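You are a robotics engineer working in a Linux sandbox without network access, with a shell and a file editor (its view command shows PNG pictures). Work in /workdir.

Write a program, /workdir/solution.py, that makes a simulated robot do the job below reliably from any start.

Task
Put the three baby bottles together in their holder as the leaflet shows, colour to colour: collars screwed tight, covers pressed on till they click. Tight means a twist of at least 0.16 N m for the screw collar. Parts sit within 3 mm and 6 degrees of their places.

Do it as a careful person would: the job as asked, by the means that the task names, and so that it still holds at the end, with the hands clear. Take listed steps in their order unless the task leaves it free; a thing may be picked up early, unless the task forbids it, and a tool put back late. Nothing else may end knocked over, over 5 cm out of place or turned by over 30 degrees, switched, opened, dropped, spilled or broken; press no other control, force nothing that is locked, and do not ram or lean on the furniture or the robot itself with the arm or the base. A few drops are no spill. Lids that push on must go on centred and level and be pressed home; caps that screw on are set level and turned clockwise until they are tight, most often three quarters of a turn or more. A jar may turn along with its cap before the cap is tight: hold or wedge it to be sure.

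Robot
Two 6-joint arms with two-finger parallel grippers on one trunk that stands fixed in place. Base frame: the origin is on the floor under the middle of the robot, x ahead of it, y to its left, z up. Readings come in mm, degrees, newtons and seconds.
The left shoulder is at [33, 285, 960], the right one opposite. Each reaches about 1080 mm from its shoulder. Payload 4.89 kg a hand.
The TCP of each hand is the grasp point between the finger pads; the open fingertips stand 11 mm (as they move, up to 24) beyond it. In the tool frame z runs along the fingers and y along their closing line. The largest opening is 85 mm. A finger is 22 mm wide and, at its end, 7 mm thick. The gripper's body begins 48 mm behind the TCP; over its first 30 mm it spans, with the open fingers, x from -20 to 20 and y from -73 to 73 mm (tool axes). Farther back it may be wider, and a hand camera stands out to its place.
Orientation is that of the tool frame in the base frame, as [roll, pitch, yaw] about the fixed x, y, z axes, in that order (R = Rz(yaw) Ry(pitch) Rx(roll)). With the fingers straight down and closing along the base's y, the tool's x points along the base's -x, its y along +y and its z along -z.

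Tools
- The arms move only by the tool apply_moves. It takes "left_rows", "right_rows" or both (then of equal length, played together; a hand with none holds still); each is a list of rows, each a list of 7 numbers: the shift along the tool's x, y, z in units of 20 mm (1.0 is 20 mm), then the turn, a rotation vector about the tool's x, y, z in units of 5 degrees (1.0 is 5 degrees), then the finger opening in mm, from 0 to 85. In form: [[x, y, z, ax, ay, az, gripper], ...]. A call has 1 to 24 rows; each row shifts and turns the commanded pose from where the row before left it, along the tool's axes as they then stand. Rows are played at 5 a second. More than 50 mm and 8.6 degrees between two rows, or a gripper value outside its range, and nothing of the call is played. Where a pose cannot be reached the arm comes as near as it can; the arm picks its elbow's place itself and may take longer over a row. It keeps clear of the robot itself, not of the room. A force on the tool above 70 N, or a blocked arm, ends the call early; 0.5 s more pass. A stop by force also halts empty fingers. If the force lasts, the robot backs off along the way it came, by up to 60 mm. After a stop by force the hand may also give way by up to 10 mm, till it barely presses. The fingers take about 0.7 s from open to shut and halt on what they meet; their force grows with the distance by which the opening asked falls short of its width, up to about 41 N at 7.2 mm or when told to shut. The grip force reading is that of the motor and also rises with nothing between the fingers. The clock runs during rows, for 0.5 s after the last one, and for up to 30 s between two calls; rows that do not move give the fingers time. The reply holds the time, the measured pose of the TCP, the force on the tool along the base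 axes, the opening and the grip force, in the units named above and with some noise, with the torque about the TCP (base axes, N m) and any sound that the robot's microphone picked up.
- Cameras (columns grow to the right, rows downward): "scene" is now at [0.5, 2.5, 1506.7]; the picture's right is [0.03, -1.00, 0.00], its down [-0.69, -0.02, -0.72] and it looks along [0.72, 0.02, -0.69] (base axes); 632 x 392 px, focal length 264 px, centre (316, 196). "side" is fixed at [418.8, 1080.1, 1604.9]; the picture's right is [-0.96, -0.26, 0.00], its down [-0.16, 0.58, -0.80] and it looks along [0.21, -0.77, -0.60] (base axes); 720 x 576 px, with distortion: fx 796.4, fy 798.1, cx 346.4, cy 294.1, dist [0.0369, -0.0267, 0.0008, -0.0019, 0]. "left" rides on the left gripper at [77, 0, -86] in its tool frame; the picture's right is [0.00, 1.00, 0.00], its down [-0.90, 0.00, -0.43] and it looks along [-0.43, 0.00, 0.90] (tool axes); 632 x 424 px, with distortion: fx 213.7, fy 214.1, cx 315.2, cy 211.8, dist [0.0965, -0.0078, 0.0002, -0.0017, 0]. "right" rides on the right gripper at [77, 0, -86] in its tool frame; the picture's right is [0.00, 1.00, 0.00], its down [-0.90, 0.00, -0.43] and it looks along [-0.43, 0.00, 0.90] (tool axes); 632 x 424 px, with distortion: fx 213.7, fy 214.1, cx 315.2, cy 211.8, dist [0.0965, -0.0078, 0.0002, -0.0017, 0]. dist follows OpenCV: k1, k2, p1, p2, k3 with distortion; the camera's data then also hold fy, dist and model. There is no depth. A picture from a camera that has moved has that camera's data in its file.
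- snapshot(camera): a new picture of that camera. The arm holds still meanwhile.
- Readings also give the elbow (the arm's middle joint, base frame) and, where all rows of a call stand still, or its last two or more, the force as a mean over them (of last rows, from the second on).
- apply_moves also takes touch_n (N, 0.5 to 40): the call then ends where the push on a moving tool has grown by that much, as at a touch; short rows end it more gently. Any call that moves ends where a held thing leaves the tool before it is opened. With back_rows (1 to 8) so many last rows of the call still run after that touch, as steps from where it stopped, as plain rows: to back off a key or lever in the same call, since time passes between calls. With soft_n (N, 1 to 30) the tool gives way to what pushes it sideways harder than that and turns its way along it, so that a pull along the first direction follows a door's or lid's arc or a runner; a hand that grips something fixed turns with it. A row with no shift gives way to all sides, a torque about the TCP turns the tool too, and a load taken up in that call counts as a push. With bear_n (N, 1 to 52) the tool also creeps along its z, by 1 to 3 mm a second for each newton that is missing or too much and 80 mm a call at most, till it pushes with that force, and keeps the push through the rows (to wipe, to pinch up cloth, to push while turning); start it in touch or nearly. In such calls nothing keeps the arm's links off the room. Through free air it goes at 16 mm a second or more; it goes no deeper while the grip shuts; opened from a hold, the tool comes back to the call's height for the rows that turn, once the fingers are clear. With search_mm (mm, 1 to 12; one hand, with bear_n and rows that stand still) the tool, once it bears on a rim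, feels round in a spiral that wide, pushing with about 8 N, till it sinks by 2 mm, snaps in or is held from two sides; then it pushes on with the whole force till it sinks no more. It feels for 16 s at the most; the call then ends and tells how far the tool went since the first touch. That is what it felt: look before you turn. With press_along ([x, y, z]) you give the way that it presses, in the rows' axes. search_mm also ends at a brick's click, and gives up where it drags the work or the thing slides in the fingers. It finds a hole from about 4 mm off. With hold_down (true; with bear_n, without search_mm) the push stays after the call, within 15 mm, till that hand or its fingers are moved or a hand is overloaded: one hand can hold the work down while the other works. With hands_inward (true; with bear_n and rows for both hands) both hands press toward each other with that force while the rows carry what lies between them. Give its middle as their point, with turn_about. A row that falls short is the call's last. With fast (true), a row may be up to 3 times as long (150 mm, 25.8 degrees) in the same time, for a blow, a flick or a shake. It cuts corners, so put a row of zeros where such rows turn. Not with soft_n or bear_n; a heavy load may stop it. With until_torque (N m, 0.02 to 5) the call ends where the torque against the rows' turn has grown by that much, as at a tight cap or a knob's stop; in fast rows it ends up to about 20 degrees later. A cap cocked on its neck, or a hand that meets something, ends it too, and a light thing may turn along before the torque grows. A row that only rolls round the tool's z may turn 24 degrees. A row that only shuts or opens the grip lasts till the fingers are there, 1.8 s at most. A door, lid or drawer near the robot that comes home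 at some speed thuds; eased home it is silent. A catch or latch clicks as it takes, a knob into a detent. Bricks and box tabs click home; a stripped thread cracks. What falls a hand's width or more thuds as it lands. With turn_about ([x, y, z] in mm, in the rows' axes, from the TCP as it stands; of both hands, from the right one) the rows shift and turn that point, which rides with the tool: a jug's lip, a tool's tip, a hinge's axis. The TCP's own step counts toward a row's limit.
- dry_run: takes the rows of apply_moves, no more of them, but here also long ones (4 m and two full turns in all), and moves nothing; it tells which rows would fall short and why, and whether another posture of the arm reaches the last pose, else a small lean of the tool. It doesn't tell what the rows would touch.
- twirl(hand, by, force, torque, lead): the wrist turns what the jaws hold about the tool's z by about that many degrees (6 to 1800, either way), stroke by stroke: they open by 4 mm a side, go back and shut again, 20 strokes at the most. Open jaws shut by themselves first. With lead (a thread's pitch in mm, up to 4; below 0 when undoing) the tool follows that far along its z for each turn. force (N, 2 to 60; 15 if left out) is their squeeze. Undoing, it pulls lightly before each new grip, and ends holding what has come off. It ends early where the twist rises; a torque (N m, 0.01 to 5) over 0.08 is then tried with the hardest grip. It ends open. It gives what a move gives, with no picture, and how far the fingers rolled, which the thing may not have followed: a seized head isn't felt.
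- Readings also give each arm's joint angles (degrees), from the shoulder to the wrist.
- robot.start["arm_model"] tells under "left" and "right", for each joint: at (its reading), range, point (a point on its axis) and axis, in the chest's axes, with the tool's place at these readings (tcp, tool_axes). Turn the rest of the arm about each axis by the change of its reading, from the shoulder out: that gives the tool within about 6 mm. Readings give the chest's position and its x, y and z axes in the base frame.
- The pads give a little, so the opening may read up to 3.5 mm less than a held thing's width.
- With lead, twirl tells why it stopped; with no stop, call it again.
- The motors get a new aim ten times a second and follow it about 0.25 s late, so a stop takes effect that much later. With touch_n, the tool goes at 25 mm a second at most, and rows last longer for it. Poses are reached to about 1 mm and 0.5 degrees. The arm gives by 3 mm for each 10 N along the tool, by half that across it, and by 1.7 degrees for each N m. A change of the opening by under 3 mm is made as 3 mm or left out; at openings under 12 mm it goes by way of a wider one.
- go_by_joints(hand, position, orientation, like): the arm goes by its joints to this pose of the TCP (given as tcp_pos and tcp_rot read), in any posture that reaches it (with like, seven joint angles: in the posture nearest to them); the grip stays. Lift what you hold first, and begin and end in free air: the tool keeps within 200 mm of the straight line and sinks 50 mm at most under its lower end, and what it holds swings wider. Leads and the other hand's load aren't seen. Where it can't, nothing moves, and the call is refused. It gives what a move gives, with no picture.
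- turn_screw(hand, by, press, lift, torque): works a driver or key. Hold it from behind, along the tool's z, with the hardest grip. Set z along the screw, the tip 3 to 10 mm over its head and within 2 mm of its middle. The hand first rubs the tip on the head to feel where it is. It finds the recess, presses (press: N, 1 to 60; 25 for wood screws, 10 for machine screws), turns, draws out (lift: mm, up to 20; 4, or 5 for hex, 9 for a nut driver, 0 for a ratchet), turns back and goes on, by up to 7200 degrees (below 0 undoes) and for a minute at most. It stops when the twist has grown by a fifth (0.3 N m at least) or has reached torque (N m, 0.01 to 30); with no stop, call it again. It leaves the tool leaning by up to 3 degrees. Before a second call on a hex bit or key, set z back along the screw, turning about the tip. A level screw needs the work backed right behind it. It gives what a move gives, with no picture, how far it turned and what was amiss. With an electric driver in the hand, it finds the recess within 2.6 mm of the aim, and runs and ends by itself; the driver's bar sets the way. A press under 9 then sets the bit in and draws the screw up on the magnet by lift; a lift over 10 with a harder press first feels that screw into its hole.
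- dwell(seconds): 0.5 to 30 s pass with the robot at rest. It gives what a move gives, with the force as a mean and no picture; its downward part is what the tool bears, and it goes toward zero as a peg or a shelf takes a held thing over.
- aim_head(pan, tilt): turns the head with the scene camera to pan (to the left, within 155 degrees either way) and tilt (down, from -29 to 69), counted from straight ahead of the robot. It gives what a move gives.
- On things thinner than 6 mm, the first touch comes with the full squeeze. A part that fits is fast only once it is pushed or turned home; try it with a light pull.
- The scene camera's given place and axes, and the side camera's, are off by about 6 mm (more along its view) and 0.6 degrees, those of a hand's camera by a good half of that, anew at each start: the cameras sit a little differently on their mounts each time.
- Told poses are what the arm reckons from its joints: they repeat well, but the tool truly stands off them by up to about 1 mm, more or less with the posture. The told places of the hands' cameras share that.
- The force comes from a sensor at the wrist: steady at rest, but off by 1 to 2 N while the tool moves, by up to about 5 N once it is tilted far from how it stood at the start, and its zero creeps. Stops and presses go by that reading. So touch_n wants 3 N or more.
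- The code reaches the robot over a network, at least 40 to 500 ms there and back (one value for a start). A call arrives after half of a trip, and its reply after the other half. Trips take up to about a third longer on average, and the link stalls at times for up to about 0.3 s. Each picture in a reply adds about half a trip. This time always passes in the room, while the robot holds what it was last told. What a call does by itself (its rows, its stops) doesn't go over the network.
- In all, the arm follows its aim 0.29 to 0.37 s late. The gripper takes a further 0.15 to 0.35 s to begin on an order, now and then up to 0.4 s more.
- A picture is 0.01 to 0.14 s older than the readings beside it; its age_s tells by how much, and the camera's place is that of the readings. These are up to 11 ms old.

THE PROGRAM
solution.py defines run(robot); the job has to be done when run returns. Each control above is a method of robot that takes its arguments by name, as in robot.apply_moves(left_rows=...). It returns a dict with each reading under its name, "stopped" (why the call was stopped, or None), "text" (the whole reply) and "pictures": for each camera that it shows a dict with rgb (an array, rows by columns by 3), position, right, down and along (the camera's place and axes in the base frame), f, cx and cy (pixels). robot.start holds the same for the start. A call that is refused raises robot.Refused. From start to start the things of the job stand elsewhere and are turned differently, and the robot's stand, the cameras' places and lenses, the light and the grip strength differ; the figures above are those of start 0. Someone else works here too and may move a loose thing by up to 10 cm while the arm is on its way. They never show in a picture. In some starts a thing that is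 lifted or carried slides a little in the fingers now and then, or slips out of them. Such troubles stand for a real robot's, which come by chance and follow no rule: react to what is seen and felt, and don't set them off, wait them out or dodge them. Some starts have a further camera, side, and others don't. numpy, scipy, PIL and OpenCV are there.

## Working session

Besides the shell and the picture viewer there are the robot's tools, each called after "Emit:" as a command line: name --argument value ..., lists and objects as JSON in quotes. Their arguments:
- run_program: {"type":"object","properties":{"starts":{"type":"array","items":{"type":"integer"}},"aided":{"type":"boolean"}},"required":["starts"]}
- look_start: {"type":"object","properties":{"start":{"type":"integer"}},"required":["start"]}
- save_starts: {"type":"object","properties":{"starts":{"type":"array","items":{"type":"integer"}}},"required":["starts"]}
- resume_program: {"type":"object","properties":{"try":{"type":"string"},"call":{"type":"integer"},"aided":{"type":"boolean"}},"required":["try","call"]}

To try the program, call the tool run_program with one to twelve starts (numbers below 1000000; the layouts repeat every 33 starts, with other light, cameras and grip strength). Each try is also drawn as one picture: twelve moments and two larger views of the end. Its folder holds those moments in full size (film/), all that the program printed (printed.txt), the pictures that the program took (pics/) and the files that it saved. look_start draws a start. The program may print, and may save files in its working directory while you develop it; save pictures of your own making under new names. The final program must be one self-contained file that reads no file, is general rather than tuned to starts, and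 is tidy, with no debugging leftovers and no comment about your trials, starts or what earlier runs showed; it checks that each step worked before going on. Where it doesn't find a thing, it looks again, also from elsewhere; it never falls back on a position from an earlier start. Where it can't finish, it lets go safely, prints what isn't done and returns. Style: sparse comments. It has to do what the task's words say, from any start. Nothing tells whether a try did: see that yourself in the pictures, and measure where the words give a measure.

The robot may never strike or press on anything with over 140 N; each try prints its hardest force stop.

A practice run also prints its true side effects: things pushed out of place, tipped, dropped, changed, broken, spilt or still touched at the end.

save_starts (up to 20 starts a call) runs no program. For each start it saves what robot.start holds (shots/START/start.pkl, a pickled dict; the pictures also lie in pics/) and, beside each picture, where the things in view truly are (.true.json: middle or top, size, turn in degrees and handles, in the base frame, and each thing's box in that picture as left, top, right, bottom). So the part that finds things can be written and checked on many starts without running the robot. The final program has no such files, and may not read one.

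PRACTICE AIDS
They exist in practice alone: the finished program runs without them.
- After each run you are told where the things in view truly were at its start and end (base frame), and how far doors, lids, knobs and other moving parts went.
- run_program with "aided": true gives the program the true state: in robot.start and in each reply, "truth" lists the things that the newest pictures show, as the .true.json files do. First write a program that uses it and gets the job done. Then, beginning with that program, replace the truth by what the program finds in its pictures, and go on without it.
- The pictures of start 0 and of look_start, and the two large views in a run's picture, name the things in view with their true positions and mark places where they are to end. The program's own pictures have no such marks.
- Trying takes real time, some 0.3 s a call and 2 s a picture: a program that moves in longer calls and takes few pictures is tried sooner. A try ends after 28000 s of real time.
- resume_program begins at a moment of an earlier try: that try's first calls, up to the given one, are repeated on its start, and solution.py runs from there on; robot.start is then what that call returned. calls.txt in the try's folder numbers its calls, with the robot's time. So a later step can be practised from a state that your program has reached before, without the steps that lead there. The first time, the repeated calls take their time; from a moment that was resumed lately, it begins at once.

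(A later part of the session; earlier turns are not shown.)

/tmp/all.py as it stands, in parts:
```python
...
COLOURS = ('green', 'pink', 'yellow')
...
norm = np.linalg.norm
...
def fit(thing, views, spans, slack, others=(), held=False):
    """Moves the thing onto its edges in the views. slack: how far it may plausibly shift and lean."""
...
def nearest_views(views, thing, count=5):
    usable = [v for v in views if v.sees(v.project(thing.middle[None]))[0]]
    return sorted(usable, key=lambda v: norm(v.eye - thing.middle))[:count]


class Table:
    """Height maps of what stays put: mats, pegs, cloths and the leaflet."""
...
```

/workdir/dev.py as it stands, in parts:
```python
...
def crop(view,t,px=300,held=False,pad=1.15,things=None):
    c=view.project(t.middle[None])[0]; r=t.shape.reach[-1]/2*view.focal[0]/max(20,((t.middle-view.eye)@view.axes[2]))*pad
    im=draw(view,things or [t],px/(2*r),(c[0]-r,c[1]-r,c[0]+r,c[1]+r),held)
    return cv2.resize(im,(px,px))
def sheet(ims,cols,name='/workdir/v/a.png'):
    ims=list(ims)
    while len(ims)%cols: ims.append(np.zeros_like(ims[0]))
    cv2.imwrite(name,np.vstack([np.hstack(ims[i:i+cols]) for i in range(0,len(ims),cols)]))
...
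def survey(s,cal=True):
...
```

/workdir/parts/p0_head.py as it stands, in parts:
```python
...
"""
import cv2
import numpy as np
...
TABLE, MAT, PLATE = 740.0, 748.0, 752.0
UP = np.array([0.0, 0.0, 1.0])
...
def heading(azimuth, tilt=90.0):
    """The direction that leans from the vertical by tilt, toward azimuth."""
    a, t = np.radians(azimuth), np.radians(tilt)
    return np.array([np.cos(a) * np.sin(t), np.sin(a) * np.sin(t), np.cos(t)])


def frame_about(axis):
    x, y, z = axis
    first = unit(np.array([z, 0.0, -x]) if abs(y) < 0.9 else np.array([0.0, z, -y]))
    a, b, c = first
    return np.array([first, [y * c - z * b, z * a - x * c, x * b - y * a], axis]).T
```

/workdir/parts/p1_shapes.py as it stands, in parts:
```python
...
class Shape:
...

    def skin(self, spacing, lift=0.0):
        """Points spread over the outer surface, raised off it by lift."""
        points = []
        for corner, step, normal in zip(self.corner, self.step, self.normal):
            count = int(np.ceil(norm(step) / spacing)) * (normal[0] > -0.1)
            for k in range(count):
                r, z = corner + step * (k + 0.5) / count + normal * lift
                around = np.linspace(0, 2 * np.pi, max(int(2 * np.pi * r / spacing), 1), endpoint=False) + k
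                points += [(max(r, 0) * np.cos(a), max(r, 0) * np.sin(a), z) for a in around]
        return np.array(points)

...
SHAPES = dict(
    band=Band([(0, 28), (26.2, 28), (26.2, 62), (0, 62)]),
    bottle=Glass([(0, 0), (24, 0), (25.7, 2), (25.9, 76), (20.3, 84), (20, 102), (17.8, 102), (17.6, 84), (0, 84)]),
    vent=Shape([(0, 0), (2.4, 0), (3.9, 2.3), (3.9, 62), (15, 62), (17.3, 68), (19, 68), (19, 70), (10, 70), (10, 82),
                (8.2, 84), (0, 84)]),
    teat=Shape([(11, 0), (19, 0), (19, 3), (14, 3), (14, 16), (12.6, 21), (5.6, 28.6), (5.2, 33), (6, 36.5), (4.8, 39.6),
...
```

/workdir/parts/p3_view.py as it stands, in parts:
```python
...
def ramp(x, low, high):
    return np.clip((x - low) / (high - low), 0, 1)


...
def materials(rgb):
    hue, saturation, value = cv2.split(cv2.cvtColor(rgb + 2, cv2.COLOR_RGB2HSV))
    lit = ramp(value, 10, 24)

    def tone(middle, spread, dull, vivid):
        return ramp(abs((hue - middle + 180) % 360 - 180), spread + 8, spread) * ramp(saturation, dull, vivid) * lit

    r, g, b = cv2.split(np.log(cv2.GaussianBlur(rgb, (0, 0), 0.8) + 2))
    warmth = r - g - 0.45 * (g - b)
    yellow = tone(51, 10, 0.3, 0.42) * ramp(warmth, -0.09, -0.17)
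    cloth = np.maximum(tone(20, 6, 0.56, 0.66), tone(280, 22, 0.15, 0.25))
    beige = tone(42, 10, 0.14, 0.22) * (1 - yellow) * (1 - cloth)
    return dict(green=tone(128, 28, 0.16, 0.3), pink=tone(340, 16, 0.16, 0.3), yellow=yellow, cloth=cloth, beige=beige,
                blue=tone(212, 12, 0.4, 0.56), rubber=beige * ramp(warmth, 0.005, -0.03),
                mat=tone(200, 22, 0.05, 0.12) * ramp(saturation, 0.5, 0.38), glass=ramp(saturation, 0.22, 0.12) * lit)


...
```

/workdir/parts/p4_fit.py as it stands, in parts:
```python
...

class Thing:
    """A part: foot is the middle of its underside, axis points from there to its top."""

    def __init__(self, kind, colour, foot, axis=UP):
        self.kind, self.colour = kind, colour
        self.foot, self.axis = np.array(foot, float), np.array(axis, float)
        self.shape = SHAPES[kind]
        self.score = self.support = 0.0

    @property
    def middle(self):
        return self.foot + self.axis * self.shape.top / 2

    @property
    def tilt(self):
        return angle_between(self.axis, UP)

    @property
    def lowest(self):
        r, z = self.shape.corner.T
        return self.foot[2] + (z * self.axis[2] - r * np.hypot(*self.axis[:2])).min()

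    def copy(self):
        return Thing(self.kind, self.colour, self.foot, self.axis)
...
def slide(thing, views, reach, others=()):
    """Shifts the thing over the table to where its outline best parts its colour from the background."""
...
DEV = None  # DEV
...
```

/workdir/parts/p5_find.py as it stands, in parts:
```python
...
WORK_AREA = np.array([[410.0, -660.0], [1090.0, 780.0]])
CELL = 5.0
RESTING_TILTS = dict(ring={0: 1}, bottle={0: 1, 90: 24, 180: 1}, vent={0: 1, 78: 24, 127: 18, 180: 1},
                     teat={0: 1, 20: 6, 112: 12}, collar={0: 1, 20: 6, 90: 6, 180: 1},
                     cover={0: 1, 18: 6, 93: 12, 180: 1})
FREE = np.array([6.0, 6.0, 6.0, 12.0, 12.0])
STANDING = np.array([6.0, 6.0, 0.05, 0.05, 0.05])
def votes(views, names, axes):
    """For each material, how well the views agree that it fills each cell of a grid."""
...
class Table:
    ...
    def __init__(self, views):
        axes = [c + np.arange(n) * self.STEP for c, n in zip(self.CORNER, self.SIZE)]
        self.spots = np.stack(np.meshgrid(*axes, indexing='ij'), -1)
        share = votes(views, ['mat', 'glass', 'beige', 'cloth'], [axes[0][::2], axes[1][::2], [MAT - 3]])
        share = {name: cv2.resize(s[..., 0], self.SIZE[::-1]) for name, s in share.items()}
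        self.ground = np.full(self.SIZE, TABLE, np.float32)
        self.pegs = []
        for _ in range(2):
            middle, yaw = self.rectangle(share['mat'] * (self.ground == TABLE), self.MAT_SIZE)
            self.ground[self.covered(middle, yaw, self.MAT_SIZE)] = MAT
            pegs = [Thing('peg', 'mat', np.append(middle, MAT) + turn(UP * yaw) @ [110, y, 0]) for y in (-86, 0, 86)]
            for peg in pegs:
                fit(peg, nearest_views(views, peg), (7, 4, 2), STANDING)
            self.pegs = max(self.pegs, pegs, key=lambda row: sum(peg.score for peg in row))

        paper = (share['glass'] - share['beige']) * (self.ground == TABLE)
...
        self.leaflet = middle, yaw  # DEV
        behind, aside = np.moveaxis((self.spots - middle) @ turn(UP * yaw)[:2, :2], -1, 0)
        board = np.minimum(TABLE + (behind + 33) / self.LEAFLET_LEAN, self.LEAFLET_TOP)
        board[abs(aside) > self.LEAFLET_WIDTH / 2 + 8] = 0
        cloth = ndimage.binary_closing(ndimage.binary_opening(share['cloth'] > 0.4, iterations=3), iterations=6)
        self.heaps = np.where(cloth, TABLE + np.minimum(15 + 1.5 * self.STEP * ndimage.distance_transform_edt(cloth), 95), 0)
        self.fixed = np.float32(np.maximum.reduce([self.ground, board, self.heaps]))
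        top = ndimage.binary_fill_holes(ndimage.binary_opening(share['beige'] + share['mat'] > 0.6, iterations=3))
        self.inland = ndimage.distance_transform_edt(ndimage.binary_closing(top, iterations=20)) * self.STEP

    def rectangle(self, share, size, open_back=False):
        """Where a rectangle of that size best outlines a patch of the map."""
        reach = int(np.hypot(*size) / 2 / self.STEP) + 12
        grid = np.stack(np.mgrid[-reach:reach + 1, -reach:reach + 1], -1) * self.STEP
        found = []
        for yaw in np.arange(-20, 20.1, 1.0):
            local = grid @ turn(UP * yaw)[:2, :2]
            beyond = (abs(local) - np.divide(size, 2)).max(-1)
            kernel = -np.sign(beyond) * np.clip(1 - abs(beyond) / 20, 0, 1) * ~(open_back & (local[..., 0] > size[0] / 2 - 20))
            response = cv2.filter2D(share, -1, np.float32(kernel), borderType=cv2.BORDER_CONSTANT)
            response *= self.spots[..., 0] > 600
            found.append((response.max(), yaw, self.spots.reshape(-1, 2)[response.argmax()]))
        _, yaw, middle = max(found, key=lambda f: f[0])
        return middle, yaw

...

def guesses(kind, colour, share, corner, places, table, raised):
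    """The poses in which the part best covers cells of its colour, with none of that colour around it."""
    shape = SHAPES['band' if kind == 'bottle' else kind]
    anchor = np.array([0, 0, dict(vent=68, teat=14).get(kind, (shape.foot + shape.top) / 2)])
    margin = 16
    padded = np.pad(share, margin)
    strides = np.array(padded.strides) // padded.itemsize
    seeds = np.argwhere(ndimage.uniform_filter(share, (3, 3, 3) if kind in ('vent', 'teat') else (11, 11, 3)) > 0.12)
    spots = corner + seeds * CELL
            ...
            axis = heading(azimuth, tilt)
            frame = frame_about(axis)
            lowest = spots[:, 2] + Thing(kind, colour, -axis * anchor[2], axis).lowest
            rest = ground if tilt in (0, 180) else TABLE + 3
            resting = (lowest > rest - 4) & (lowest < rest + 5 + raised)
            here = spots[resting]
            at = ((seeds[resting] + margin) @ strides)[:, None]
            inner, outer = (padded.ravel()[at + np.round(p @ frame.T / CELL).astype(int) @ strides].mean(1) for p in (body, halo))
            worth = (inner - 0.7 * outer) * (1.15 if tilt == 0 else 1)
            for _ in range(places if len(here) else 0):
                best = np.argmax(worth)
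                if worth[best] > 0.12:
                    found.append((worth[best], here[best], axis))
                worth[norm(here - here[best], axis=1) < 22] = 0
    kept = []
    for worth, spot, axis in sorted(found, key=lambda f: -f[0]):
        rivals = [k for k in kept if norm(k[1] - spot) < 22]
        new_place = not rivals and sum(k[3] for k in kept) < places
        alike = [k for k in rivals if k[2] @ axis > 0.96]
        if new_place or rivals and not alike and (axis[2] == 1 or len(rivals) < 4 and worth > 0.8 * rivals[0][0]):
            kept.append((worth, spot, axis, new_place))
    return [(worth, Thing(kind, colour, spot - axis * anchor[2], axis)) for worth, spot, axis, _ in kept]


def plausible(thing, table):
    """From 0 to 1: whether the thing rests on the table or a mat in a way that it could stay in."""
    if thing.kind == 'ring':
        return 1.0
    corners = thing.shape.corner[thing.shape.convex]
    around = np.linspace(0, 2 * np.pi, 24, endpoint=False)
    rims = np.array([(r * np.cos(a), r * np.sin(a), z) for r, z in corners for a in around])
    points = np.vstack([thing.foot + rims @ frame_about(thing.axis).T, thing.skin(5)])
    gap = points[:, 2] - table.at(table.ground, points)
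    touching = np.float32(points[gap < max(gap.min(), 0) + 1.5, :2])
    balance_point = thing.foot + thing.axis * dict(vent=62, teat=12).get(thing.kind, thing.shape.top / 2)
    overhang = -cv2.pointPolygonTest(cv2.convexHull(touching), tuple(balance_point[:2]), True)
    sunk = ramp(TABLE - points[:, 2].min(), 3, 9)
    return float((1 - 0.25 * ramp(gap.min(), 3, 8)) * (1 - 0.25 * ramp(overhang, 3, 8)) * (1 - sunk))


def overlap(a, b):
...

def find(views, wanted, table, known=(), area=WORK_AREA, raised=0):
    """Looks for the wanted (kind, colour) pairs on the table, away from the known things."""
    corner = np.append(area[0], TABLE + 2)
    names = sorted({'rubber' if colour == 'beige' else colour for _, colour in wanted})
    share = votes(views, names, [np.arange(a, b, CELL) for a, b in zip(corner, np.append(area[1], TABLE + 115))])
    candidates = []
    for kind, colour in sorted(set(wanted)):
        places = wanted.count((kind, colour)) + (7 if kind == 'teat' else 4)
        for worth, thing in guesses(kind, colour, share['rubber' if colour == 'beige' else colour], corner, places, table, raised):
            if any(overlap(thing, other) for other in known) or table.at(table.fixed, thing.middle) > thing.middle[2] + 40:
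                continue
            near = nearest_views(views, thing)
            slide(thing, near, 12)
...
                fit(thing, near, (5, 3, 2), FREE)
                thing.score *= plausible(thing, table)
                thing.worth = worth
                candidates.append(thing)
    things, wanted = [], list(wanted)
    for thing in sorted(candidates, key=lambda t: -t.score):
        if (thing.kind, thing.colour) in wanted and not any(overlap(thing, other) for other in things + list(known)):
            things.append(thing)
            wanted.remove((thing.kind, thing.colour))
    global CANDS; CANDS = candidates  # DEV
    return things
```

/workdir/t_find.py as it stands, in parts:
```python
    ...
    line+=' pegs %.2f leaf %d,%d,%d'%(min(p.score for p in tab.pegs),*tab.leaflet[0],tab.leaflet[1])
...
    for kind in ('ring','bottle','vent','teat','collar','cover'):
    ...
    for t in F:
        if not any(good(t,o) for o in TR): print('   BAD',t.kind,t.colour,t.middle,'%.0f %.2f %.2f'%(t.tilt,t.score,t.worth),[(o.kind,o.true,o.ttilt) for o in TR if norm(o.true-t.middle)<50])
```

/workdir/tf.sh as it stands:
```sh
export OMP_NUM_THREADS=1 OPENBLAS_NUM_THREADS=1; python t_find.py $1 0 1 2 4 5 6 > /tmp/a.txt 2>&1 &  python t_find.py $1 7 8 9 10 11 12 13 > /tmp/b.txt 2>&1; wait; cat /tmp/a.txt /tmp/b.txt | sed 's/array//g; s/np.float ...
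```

View /workdir/v/a.png

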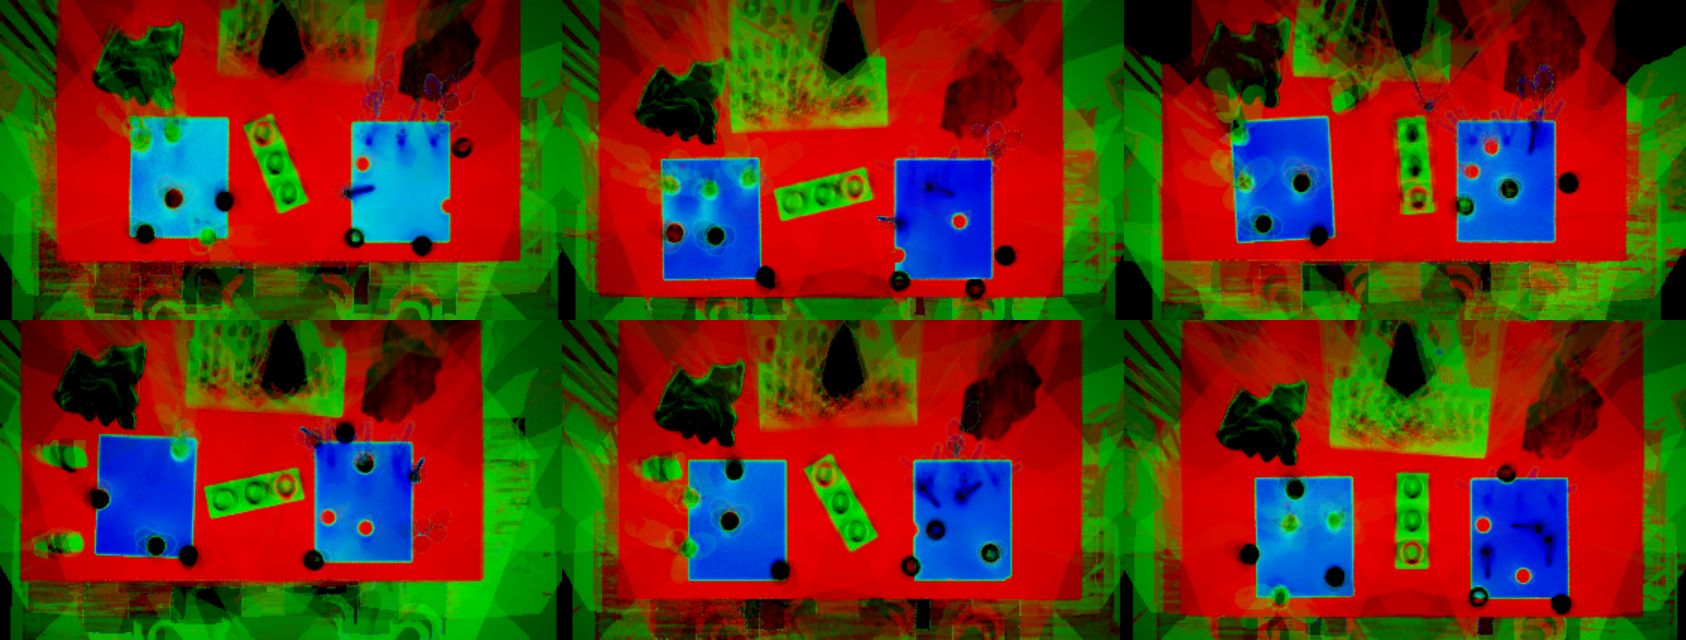

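```bash
cd /workdir && python - <<'E'
s=open('parts/p3_view.py').read()
s=s.replace("glass=ramp(saturation, 0.22, 0.12) * lit)","glass=ramp(saturation, 0.22, 0.12) * lit,\n                paper=ramp(saturation, 0.38, 0.26) * lit)")
open('parts/p3_view.py','w').write(s)
s=open('parts/p5_find.py').read()
s=s.replace("['mat', 'glass', 'beige', 'cloth']","['mat', 'paper', 'beige', 'cloth']")
s=s.replace("""        paper = (share['glass'] - share['beige']) * (self.ground == TABLE)
        middle, yaw = self.rectangle(paper, (60, self.LEAFLET_WIDTH), open_back=True)""","""        behind_mats = self.spots[self.ground == MAT, 0].max() + 20
        middle, yaw = self.rectangle(share['paper'] * (self.ground == TABLE), (60, self.LEAFLET_WIDTH), behind_mats)""")
s=s.replace("def rectangle(self, share, size, open_back=False):","def rectangle(self, share, size, behind=0):")
s=s.replace("~(open_back & (local","~((behind > 0) & (local").replace("self.spots[..., 0] > 600","self.spots[..., 0] > behind")
a=s.index("    kept = []"); b=s.index("def plausible")
s=s[:a]+'''    kept = []
    for worth, spot, axis in sorted(found, key=lambda f: -f[0]):
        rivals = [k for k in kept if norm(k[1] - spot) < 22]
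        new_place = not rivals and sum(k[3] for k in kept) < places
        new_way = 0 < len(rivals) < 5 and worth > 0.75 * rivals[0][0] and all(k[2] @ axis < 0.96 for k in rivals)
        if new_place or new_way or axis[2] == 1:
            kept.append((worth, spot, axis, new_place))
    return [Thing(kind, colour, spot - axis * anchor[2], axis) for _, spot, axis, _ in kept]


'''+s[b:]
s=s.replace("for worth, thing in guesses","for thing in guesses").replace("                thing.worth = worth\n","")
s=s.replace("(1.15 if tilt == 0 else 1)","1").replace("(inner - 0.7 * outer) * 1","inner - 0.7 * outer")
s=s.replace("""            if fit(thing, near, (5, 3), [6, 6, 0.3, 1, 1] if thing.axis[2] == 1 else FREE / 3).score > 0.15:
                fit(thing, near, (5, 3, 2), FREE)
""","""            if fit(thing, near, (5, 3), [6, 6, 0.3, 1, 1] if thing.axis[2] == 1 else FREE / 3).score > 0.18:
                fit(thing, near, (5, 3, 2), FREE)
""")
open('parts/p5_find.py','w').write(s)
s=open('t_find.py').read()
s=s.replace("'%.0f %.2f %.2f'%(t.tilt,t.score,t.worth)","'%.0f %.2f'%(t.tilt,t.score)")
open('t_find.py','w').write(s)
E
bash tf.sh 1
```

```text
0 3.4s 15.5s n=17 pegs 0.69 leaf 1056,16,-4 | ring 0.54/0.21/0.00 | bottle 0.00/0.00/0.00 | vent 0.31/0.23/0.23 | teat 0.89/0.75/0.28 | collar 0.54/0.48/0.00 | cover 0.69/0.42/0.00
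1 2.9s 16.2s n=18 pegs 0.39 leaf 930,138,2 | ring 0.55/0.23/0.00 | bottle 0.53/0.38/0.00 | vent 0.69/0.28/0.20 | teat 0.42/0.74/0.53 | collar 0.57/0.34/0.00 | cover 0.66/0.39/0.00
   BAD teat beige [ 849.5  -191.84  761.01] 18 0.53 [('teat', ([ 854., -192.,  760.]), 0)]
2 3.2s 15.6s n=17 pegs 0.63 leaf 1044,102,-12 | ring 0.65/0.24/0.00 | bottle 0.00/0.53/0.00 | vent 0.47/0.36/0.19 | teat 0.84/0.70/0.39 | collar 0.69/0.49/0.00 | cover 0.81/0.45/0.00
4 2.9s 15.5s n=18 pegs 0.35 leaf 922,42,-4 | ring 0.65/0.21/0.00 | bottle 0.56/0.19/0.00 | vent 0.76/0.29/0.00 | teat 0.91/0.89/0.37 | collar 0.59/0.41/0.00 | cover 0.76/0.39/0.00
5 3.0s 15.2s n=16 pegs 0.40 leaf 926,-16,-1 | ring 0.61/0.21/0.00 | bottle 0.00/0.51/0.00 | vent 0.70/0.26/0.00 | teat 0.82/0.76/0.40 | collar 0.65/0.38/0.00 | cover 0.81/0.48/0.00
6 2.9s 15.2s n=18 pegs 0.40 leaf 938,88,6 | ring 0.44/0.24/0.00 | bottle 0.53/0.24/0.00 | vent 0.73/0.28/0.18 | teat 0.91/0.78/0.36 | collar 0.69/0.45/0.00 | cover 0.82/0.48/0.00
7 3.5s 15.7s n=18 pegs 0.61 leaf 1062,138,-2 | ring 0.60/0.00/0.00 | bottle 0.53/0.45/0.00 | vent 0.00/0.24/0.24 | teat 1.03/0.82/0.42 | collar 0.73/0.60/0.00 | cover 0.69/0.43/0.00
   BAD vent blue [ 895.41 -323.    759.75] 80 0.24 [('vent', ([ 877., -292.,  761.]), 77)]
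8 2.9s 16.8s n=18 pegs 0.43 leaf 1030,94,-3 | ring 0.56/0.00/0.00 | bottle 0.53/0.39/0.00 | vent 0.00/0.37/0.37 | teat 0.54/0.80/0.40 | collar 0.46/0.40/0.00 | cover 0.77/0.38/0.00
   BAD vent blue [ 846.31 -313.9   775.96] 125 0.37 [('vent', ([ 849., -313.,  757.]), 70)]
9 2.8s 15.5s n=18 pegs 0.69 leaf 946,64,-8 | ring 0.62/0.22/0.00 | bottle 0.53/0.53/0.00 | vent 0.66/0.26/0.20 | teat 0.95/0.92/0.35 | collar 0.70/0.50/0.00 | cover 0.70/0.44/0.00
10 2.9s 16.2s n=18 pegs 0.37 leaf 990,74,-10 | ring 0.65/0.25/0.00 | bottle 0.58/0.24/0.00 | vent 0.52/0.30/0.20 | teat 0.86/0.76/0.40 | collar 0.73/0.49/0.00 | cover 0.76/0.47/0.00
11 3.0s 14.5s n=18 pegs 0.31 leaf 946,-24,-11 | ring 0.55/0.19/0.00 | bottle 0.49/0.21/0.00 | vent 0.73/0.31/0.00 | teat 0.95/0.90/0.33 | collar 0.77/0.53/0.00 | cover 0.77/0.40/0.00
12 3.1s 15.4s n=18 pegs 0.18 leaf 942,8,0 | ring 0.63/0.22/0.00 | bottle 0.64/0.59/0.00 | vent 0.75/0.28/0.21 | teat 1.06/0.91/0.40 | collar 0.68/0.37/0.00 | cover 0.81/0.46/0.00
13 3.1s 14.2s n=18 pegs 0.31 leaf 982,64,2 | ring 0.57/0.23/0.00 | bottle 0.54/0.41/0.00 | vent 0.40/0.27/0.20 | teat 0.56/0.57/0.57 | collar 0.75/0.38/0.00 | cover 0.79/0.52/0.00
   BAD teat beige [ 690.82 -137.93  765.14] 15 0.57 [('teat', ([ 689., -128.,  765.]), 19)]
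```

```bash
cd /workdir && cat > t_dbg.py <<'E'
import dev; from dev import *
ims=[]
def near_truth(T,kind,xy): return min([t for t in T if t.kind==kind],key=lambda t:norm(t.true[:2]-xy))
for s,kind,xy in ((7,'vent',(877,-292)),(8,'vent',(849,-313)),(13,'teat',(689,-128)),(1,'teat',(854,-192)),(9,'bottle',(810,200)),(0,'bottle',(867,418))):
    V,cams,T=survey(s); t=near_truth(T,kind,xy); near=nearest_views(V,t,6)
    fit(t,near[:5],(3,2),FREE); print(s,kind,t.true,t.ttilt,t.middle,'%.0f %.2f'%(t.tilt,t.score))
    row=[crop(v,t,260,pad=1.3) for v in near]; ims+=row+[np.zeros_like(row[0])]*(6-len(row))
sheet(ims,6)
E
python t_dbg.py
```

```text
7 vent [ 877. -292.  761.] 77 [ 876.74 -292.9   762.78] 77 0.64
8 vent [ 849. -313.  757.] 70 [ 849.23 -315.18  752.17] 70 0.74
13 teat [ 689. -128.  765.] 19 [ 689.83 -128.6   763.49] 18 0.96
1 teat [ 854. -192.  760.] 0 [ 855.75 -191.62  758.8 ] 3 0.73
9 bottle [811. 213. 766.] 90 [810.21 212.64 766.52] 90 0.69
0 bottle [867. 418. 799.] 0 [866.62 417.71 797.96] 0 0.58
```

View /workdir/v/a.png

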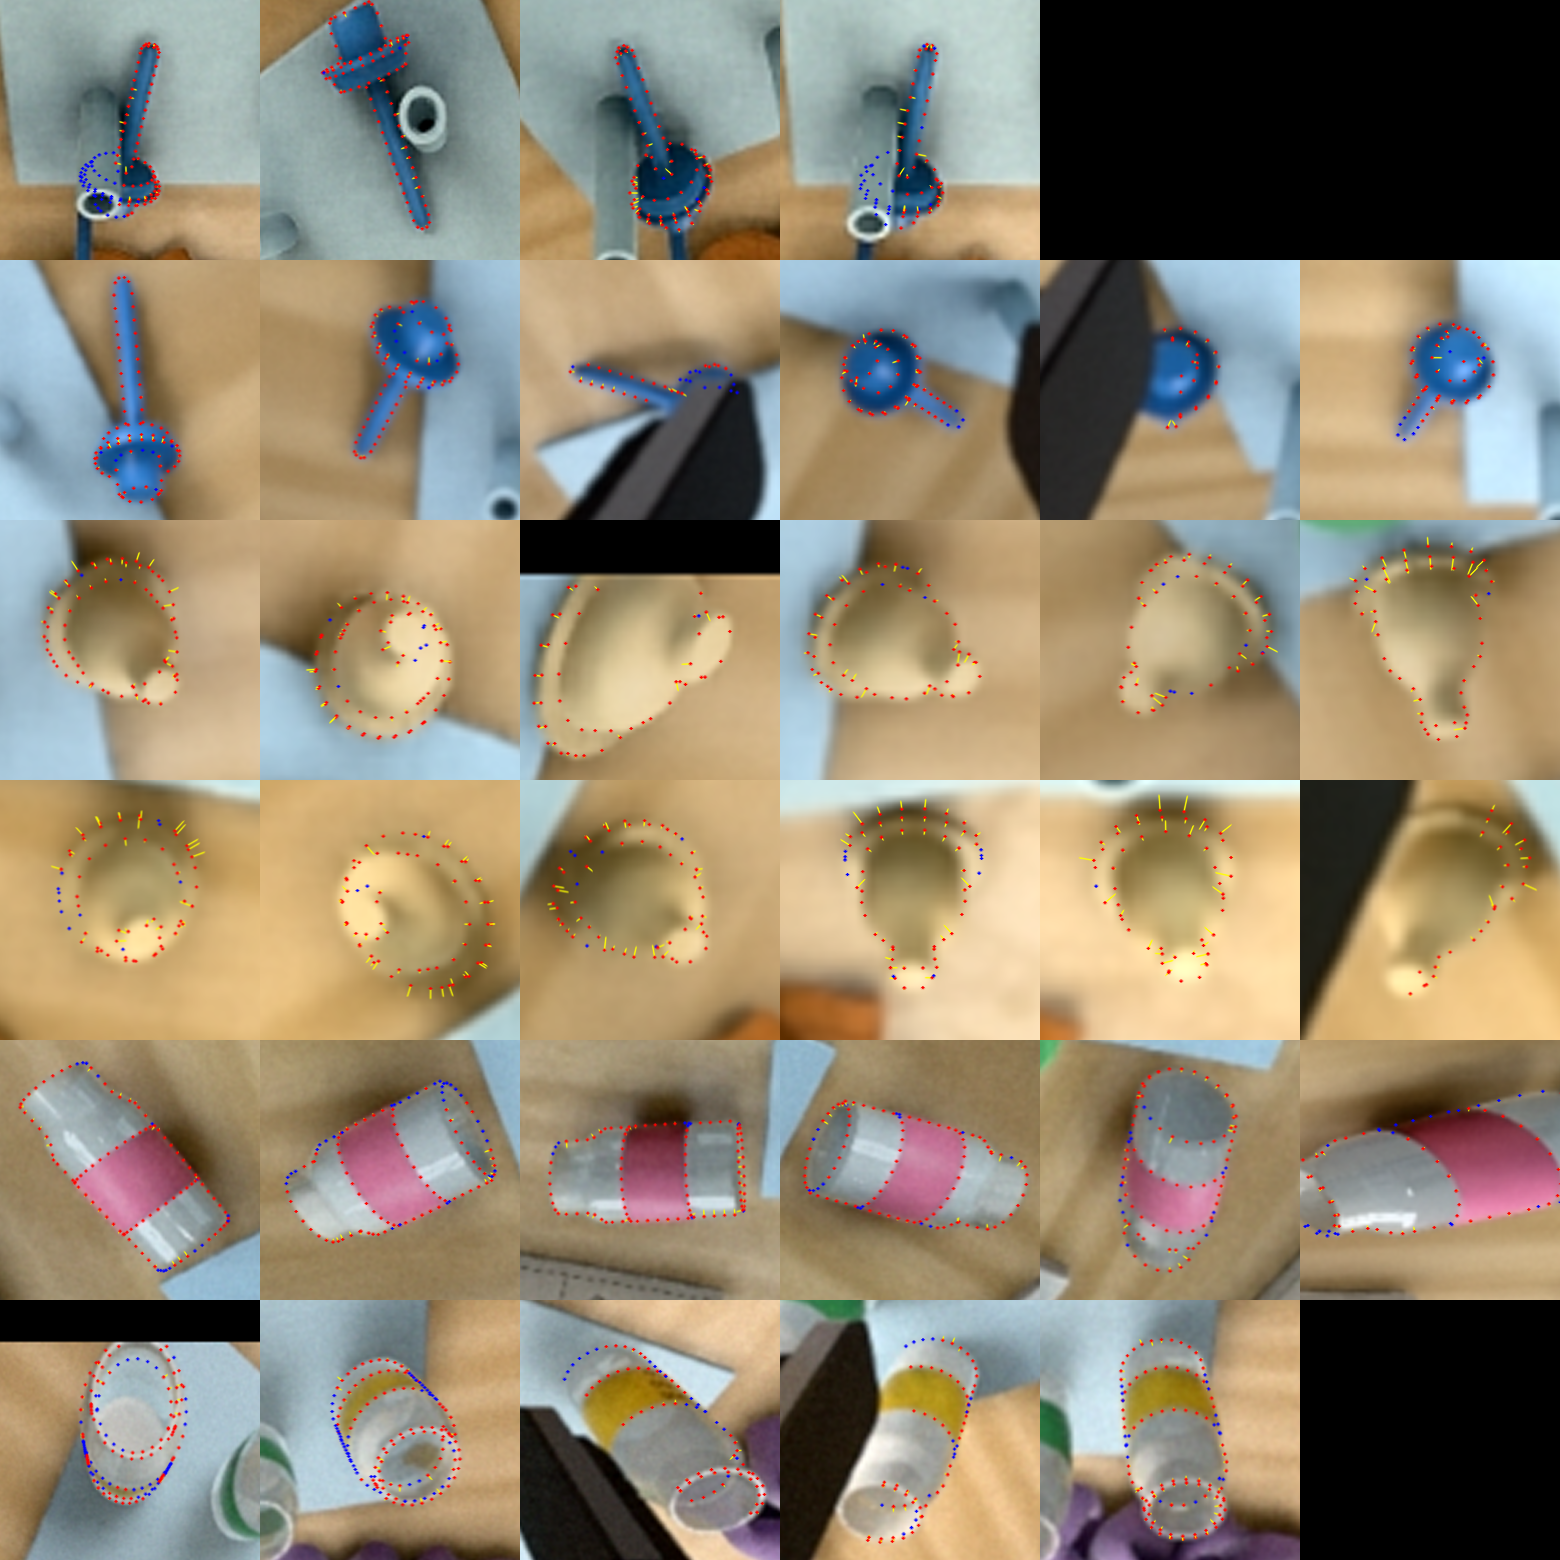

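```bash
cd /workdir && python - <<'E'
s=open('parts/p5_find.py').read()
a=s.index("def guesses"); b=s.index("def plausible")
s=s[:a]+'''def resting_axes(kind):
    return [heading(azimuth, tilt) for tilt, count in RESTING_TILTS[kind].items() for azimuth in np.arange(count) * 360 / count]


def guesses(kind, colour, share, corner, places, table, raised):
    """The poses in which the part best covers cells of its colour, with none of that colour around it."""
    margin = 16
    padded = np.pad(share, margin)
    strides = np.array(padded.strides) // padded.itemsize
    seeds = np.argwhere(ndimage.uniform_filter(share, (3, 3, 3) if kind in ('vent', 'teat') else (11, 11, 3)) > 0.1)
    spots = corner + seeds * CELL
    usable = (table.at(table.inland, spots) > 0) & (table.at(table.fixed, spots) < spots[:, 2] + 25)
    seeds, spots = seeds[usable], spots[usable]
    ground = np.full(len(seeds), PLATE) if kind == 'ring' else table.at(table.ground, spots)
    found = []
    for axis in resting_axes(kind):
        standing = abs(axis[2]) == 1
        # From above, a standing bottle's band only shows in line with its lower end.
        shape = SHAPES[kind if kind != 'bottle' else 'cover' if axis[2] == 1 else 'band']
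        heart = HEART[kind] if shape is not SHAPES['cover'] else HEART['cover']
        lowest = spots[:, 2] + Thing(kind, colour, -axis * heart, axis).lowest
        rest = ground if standing else TABLE + 3
        resting = (lowest > rest - 4) & (lowest < rest + 5 + raised)
        here = spots[resting]
        at = ((seeds[resting] + margin) @ strides)[:, None]
        inner, outer = (padded.ravel()[at + np.round((p - UP * heart) @ frame_about(axis).T / CELL).astype(int) @ strides].mean(1)
                        for p in (shape.skin(10, -2), shape.skin(14, 8)))
        worth = inner - 0.7 * outer
        for _ in range(places if len(here) else 0):
            best = np.argmax(worth)
            if worth[best] > 0.1:
                found.append((worth[best], here[best], axis, heart))
            worth[norm(here - here[best], axis=1) < 22] = 0
    kept = []
    for worth, spot, axis, heart in sorted(found, key=lambda f: -f[0]):
        rivals = [k for k in kept if norm(k[1] - spot) < 22]
        new_place = not rivals and sum(k[4] for k in kept) < places
        new_way = 0 < len(rivals) < 3 and worth > 0.75 * rivals[0][0] and all(k[2] @ axis < 0.96 for k in rivals)
        if new_place or new_way or axis[2] == 1:
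            kept.append((worth, spot, axis, heart, new_place))
    return [Thing(kind, colour, spot - axis * heart, axis) for _, spot, axis, heart, _ in kept]


'''+s[b:]
a=s.index("def find(views")
s=s[:a]+'''def settle(thing, views, table, others):
    """Fits a rough guess to the views and scores it."""
    near = nearest_views(views, thing)
    slide(thing, near, 12)
    if fit(thing, near, (5, 3), [6, 6, 0.3, 1, 1] if thing.axis[2] == 1 else FREE / 3, others).score > 0.18:
        fit(thing, near, (5, 3, 2), FREE, others).score *= plausible(thing, table)
    return thing


def polish(thing, views, table, others):
    """Tries the thing's other resting poses at the same place and keeps the best."""
    near = nearest_views(views, thing, 3)
    trials = []
    for axis in resting_axes(thing.kind) + [-thing.axis]:
        trial = Thing(thing.kind, thing.colour, thing.heart - axis * HEART[thing.kind], axis)
        trial.foot[2] += (table.at(table.ground, thing.heart) if abs(axis[2]) == 1 else TABLE + 3) - trial.lowest
        slide(trial, near, 10)
        trials.append(fit(trial, near, (4, 3), FREE / 3))
    best = sorted(trials, key=lambda t: -t.score)[:4]
    return max([thing] + [settle(t, views, table, others) for t in best], key=lambda t: t.score)


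def find(views, wanted, table, known=(), area=WORK_AREA, raised=0):
    """Looks for the wanted (kind, colour) pairs on the table, away from the known things."""
    corner = np.append(area[0], TABLE + 2)
    names = {colour: 'rubber' if colour == 'beige' else colour for _, colour in wanted}
    share = votes(views, list(names.values()), [np.arange(a, b, CELL) for a, b in zip(corner, np.append(area[1], TABLE + 115))])
    candidates = []
    for kind, colour in sorted(set(wanted)):
        places = wanted.count((kind, colour)) + (6 if kind == 'teat' else 4)
        candidates += [settle(thing, views, table, table.pegs)
                       for thing in guesses(kind, colour, share[names[colour]], corner, places, table, raised)
                       if not any(overlap(thing, other) for other in known)]
    things, wanted = [], list(wanted)
    for thing in sorted(candidates, key=lambda t: -t.score / SURE[t.kind]):
        if (thing.kind, thing.colour) not in wanted or thing.score < 0.2 or any(overlap(thing, t) for t in things + list(known)):
            continue
        if thing.kind != 'ring' and (thing.score < SURE[thing.kind] or thing.tilt > 45):
            thing = polish(thing, views, table, table.pegs)
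        if thing.score > 0.6 * SURE[thing.kind] and not any(overlap(thing, t) for t in things + list(known)):
            things.append(thing)
            wanted.remove((thing.kind, thing.colour))
    global CANDS; CANDS = candidates + things  # DEV
    return things

'''
s=s.replace("FREE = np.array","SURE = dict(ring=0.55, bottle=0.55, vent=0.6, teat=0.85, collar=0.6, cover=0.7)\nFREE = np.array")
s=s.replace("teat={0: 1, 20: 6, 112: 12}, collar={0: 1, 20: 6,","teat={0: 1, 18: 8, 112: 12}, collar={0: 1, 16: 6,").replace("cover={0: 1, 18: 6","cover={0: 1, 14: 6").replace("78: 24","76: 24")
open('parts/p5_find.py','w').write(s)
s=open('parts/p4_fit.py').read()
s=s.replace("class Thing:","HEART = dict(ring=9, peg=33, bottle=45, vent=68, teat=14, collar=10, cover=23)\n\n\nclass Thing:")
s=s.replace("    @property\n    def tilt(self):","    @property\n    def heart(self):\n        \"\"\"The middle of the part's bulk.\"\"\"\n        return self.foot + self.axis * HEART[self.kind]\n\n    @property\n    def tilt(self):")
open('parts/p4_fit.py','w').write(s)
s=open('parts/p1_shapes.py').read()
s=s.replace("    def skin(self, spacing, lift=0.0):","    @functools.lru_cache(maxsize=None)\n    def skin(self, spacing, lift=0.0):")
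open('parts/p1_shapes.py','w').write(s)
s=open('parts/p0_head.py').read()
s=s.replace("import cv2","import functools\n\nimport cv2")
open('parts/p0_head.py','w').write(s)
s=open('t_find.py').read()
s=s.replace("def good(t,o): return t.kind==o.kind and norm(t.middle-o.true)<9 and abs(t.tilt-o.ttilt)<14","def good(t,o): return t.kind==o.kind and norm(t.middle-o.true)<(6 if cal else 11) and abs(t.tilt-o.ttilt)<(7 if cal else 14)")
open('t_find.py','w').write(s)
E
bash tf.sh 1; bash tf.sh 0
```

```text
0 3.4s 13.2s n=16 pegs 0.69 leaf 1056,16,-4 | ring 0.54/0.21/0.00 | bottle 0.00/0.18/0.11 | vent 0.32/0.24/0.18 | teat 0.89/0.83/0.28 | collar 0.54/0.48/0.13 | cover 0.70/0.43/0.16
1 2.8s 14.6s n=18 pegs 0.39 leaf 930,138,2 | ring 0.55/0.23/0.00 | bottle 0.53/0.20/0.00 | vent 0.69/0.28/0.15 | teat 0.00/0.82/0.60 | collar 0.57/0.46/0.00 | cover 0.66/0.39/0.00
   BAD teat beige [ 849.12 -191.74  761.41] 17 0.60 [('teat', ([ 854., -192.,  760.]), 0)]
2 3.0s 14.9s n=16 pegs 0.63 leaf 1044,102,-12 | ring 0.65/0.24/0.00 | bottle 0.00/0.20/0.00 | vent 0.60/0.28/0.17 | teat 0.84/0.83/0.39 | collar 0.70/0.48/0.15 | cover 0.81/0.41/0.00
4 2.9s 14.4s n=17 pegs 0.35 leaf 922,42,-4 | ring 0.65/0.21/0.00 | bottle 0.00/0.19/0.00 | vent 0.76/0.29/0.17 | teat 0.94/0.90/0.37 | collar 0.59/0.49/0.15 | cover 0.76/0.42/0.16
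5 2.9s 15.9s n=16 pegs 0.40 leaf 926,-16,-1 | ring 0.61/0.21/0.00 | bottle 0.00/0.51/0.00 | vent 0.70/0.25/0.22 | teat 0.86/0.78/0.40 | collar 0.65/0.55/0.00 | cover 0.81/0.48/0.00
6 3.3s 14.3s n=18 pegs 0.40 leaf 938,88,6 | ring 0.44/0.24/0.00 | bottle 0.53/0.24/0.00 | vent 0.73/0.41/0.19 | teat 0.94/0.80/0.35 | collar 0.68/0.52/0.00 | cover 0.81/0.48/0.00
7 3.5s 15.4s n=17 pegs 0.61 leaf 1062,138,-2 | ring 0.60/0.18/0.00 | bottle 0.00/0.18/0.00 | vent 0.50/0.27/0.20 | teat 1.03/0.87/0.42 | collar 0.73/0.55/0.00 | cover 0.69/0.46/0.00
8 2.9s 16.0s n=17 pegs 0.43 leaf 1030,94,-3 | ring 0.56/0.17/0.00 | bottle 0.00/0.39/0.08 | vent 0.57/0.37/0.15 | teat 0.54/0.88/0.31 | collar 0.50/0.47/0.00 | cover 0.76/0.40/0.00
9 3.0s 14.0s n=18 pegs 0.69 leaf 946,64,-8 | ring 0.62/0.22/0.00 | bottle 0.53/0.53/0.00 | vent 0.66/0.26/0.14 | teat 0.95/0.92/0.35 | collar 0.65/0.54/0.00 | cover 0.70/0.48/0.00
10 2.9s 13.8s n=16 pegs 0.37 leaf 990,74,-10 | ring 0.65/0.25/0.00 | bottle 0.00/0.21/0.08 | vent 0.68/0.29/0.18 | teat 0.86/0.80/0.39 | collar 0.73/0.52/0.16 | cover 0.76/0.48/0.16
11 3.1s 15.2s n=18 pegs 0.31 leaf 946,-24,-11 | ring 0.55/0.19/0.00 | bottle 0.49/0.20/0.00 | vent 0.74/0.29/0.16 | teat 0.95/0.92/0.31 | collar 0.77/0.55/0.00 | cover 0.77/0.40/0.00
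12 3.1s 14.8s n=18 pegs 0.18 leaf 942,8,0 | ring 0.63/0.22/0.00 | bottle 0.64/0.59/0.00 | vent 0.75/0.28/0.16 | teat 1.06/0.90/0.40 | collar 0.68/0.58/0.00 | cover 0.81/0.46/0.00
13 2.8s 15.9s n=18 pegs 0.31 leaf 982,64,2 | ring 0.57/0.23/0.00 | bottle 0.54/0.41/0.00 | vent 0.40/0.29/0.21 | teat 0.85/0.66/0.38 | collar 0.75/0.60/0.05 | cover 0.79/0.52/0.00
0 3.5s 18.0s n=16 pegs 0.25 leaf 1056,14,-4 | ring 0.52/0.17/0.00 | bottle 0.00/0.18/0.08 | vent 0.17/0.17/0.15 | teat 0.66/0.74/0.31 | collar 0.41/0.34/0.13 | cover 0.61/0.39/0.00
1 2.9s 19.5s n=18 pegs 0.61 leaf 930,140,3 | ring 0.40/0.21/0.00 | bottle 0.44/0.21/0.00 | vent 0.56/0.29/0.15 | teat 0.45/0.70/0.61 | collar 0.57/0.47/0.00 | cover 0.47/0.34/0.00
   BAD teat beige [ 850.76 -191.5   761.08] 14 0.61 [('teat', ([ 854., -192.,  760.]), 0)]
2 3.2s 20.7s n=16 pegs 0.37 leaf 1044,98,-11 | ring 0.37/0.23/0.00 | bottle 0.00/0.23/0.00 | vent 0.42/0.27/0.17 | teat 0.52/0.53/0.53 | collar 0.42/0.36/0.16 | cover 0.47/0.35/0.00
   BAD teat beige [ 610.49 -315.47  768.03] 18 0.53 [('teat', ([ 609., -313.,  768.]), 0)]
4 3.3s 18.5s n=17 pegs 0.42 leaf 922,44,-4 | ring 0.57/0.21/0.00 | bottle 0.00/0.19/0.09 | vent 0.53/0.28/0.16 | teat 0.72/0.69/0.37 | collar 0.40/0.40/0.15 | cover 0.57/0.36/0.18
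5 2.9s 19.5s n=15 pegs 0.36 leaf 926,-16,-1 | ring 0.39/0.21/0.00 | bottle 0.00/0.20/0.00 | vent 0.32/0.26/0.18 | teat 0.67/0.65/0.32 | collar 0.54/0.41/0.18 | cover 0.65/0.40/0.00
6 2.8s 20.3s n=17 pegs 0.38 leaf 938,90,6 | ring 0.31/0.20/0.00 | bottle 0.35/0.26/0.00 | vent 0.41/0.20/0.14 | teat 0.62/0.50/0.38 | collar 0.48/0.36/0.00 | cover 0.53/0.40/0.00
7 3.8s 24.4s n=15 pegs 0.29 leaf 1062,132,-3 | ring 0.41/0.16/0.14 | bottle 0.00/0.17/0.13 | vent 0.36/0.20/0.16 | teat 0.55/0.59/0.59 | collar 0.37/0.40/0.22 | cover 0.38/0.47/0.34
   BAD teat beige [ 785.73 -137.44  771.27] 24 0.59 [('teat', ([ 790., -131.,  768.]), 0)]
8 3.1s 27.2s n=10 pegs 0.27 leaf 1030,98,-3 | ring 0.33/0.20/0.13 | bottle 0.00/0.28/0.13 | vent 0.00/0.26/0.26 | teat 0.46/0.49/0.31 | collar 0.03/0.29/0.25 | cover 0.50/0.35/0.24
9 2.9s 17.4s n=17 pegs 0.58 leaf 946,66,-7 | ring 0.49/0.22/0.00 | bottle 0.00/0.38/0.10 | vent 0.48/0.22/0.15 | teat 0.86/0.78/0.39 | collar 0.63/0.50/0.15 | cover 0.44/0.33/0.16
10 2.8s 20.1s n=14 pegs 0.23 leaf 992,74,-10 | ring 0.28/0.22/0.09 | bottle 0.00/0.21/0.21 | vent 0.35/0.21/0.17 | teat 0.52/0.66/0.66 | collar 0.41/0.32/0.24 | cover 0.44/0.35/0.29
   BAD teat beige [ 873.39 -258.72  763.08] 16 0.66 [('teat', ([ 874., -253.,  768.]), 0)]
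11 2.9s 19.6s n=17 pegs 0.36 leaf 944,-26,-11 | ring 0.38/0.20/0.00 | bottle 0.39/0.19/0.07 | vent 0.00/0.25/0.20 | teat 0.61/0.70/0.31 | collar 0.48/0.39/0.00 | cover 0.58/0.37/0.00
12 3.0s 15.9s n=18 pegs 0.18 leaf 942,8,0 | ring 0.49/0.22/0.00 | bottle 0.51/0.37/0.00 | vent 0.66/0.27/0.16 | teat 1.01/0.81/0.40 | collar 0.67/0.56/0.00 | cover 0.60/0.40/0.00
13 2.9s 20.4s n=17 pegs 0.37 leaf 982,64,2 | ring 0.41/0.17/0.00 | bottle 0.33/0.19/0.09 | vent 0.28/0.26/0.19 | teat 0.61/0.48/0.40 | collar 0.48/0.44/0.00 | cover 0.48/0.39/0.00
```

```bash
cd /workdir && cat > t_dbg.py <<'E'
import dev; from dev import *
for s in (0,2,10):
    V,cams,T=survey(s); tab=Table(V)
    corner=np.append(WORK_AREA[0],742)
    share=votes(V,list(COLOURS),[np.arange(a,b,5.) for a,b in zip(corner,np.append(WORK_AREA[1],855))])
    for t in T:
        if t.kind=='bottle' and t.ttilt==0:
            g=[x for x in guesses('bottle',t.colour,share[t.colour],corner,5,tab,0) if x.tilt==0]
            print(s,t.colour,t.foot,'inland',tab.at(tab.inland,t.foot),tab.at(tab.fixed,t.foot),tab.at(tab.ground,t.foot),[(x.foot-t.foot).round() for x in g if norm(x.foot-t.foot)<60])
E
python t_dbg.py | sed 's/array//g'
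```

```text
0 green [888.93 335.5  746.99] inland 82.09750300709517 748.0 748.0 [([ 6., -0.,  2.])]
0 pink [617.57 245.83 747.91] inland 64.0 748.0 748.0 []
0 yellow [866.61 417.66 747.06] inland 96.20810776644555 748.0 748.0 [([-2., -3.,  2.])]
2 green [773.73 352.72 747.88] inland 208.35546549106888 748.0 748.0 []
2 pink [891.35 273.3  747.24] inland 155.24174696260025 748.0 748.0 [([-1.,  2.,  2.])]
10 green [751.93 352.11 748.6 ] inland 171.97674261364529 748.0 748.0 []
10 pink [850.21 226.87 748.47] inland 135.79396157414365 748.0 748.0 [([-0., -2.,  1.])]
10 yellow [579.82 410.83 748.63] inland 73.348483283569 748.0 748.0 []
```

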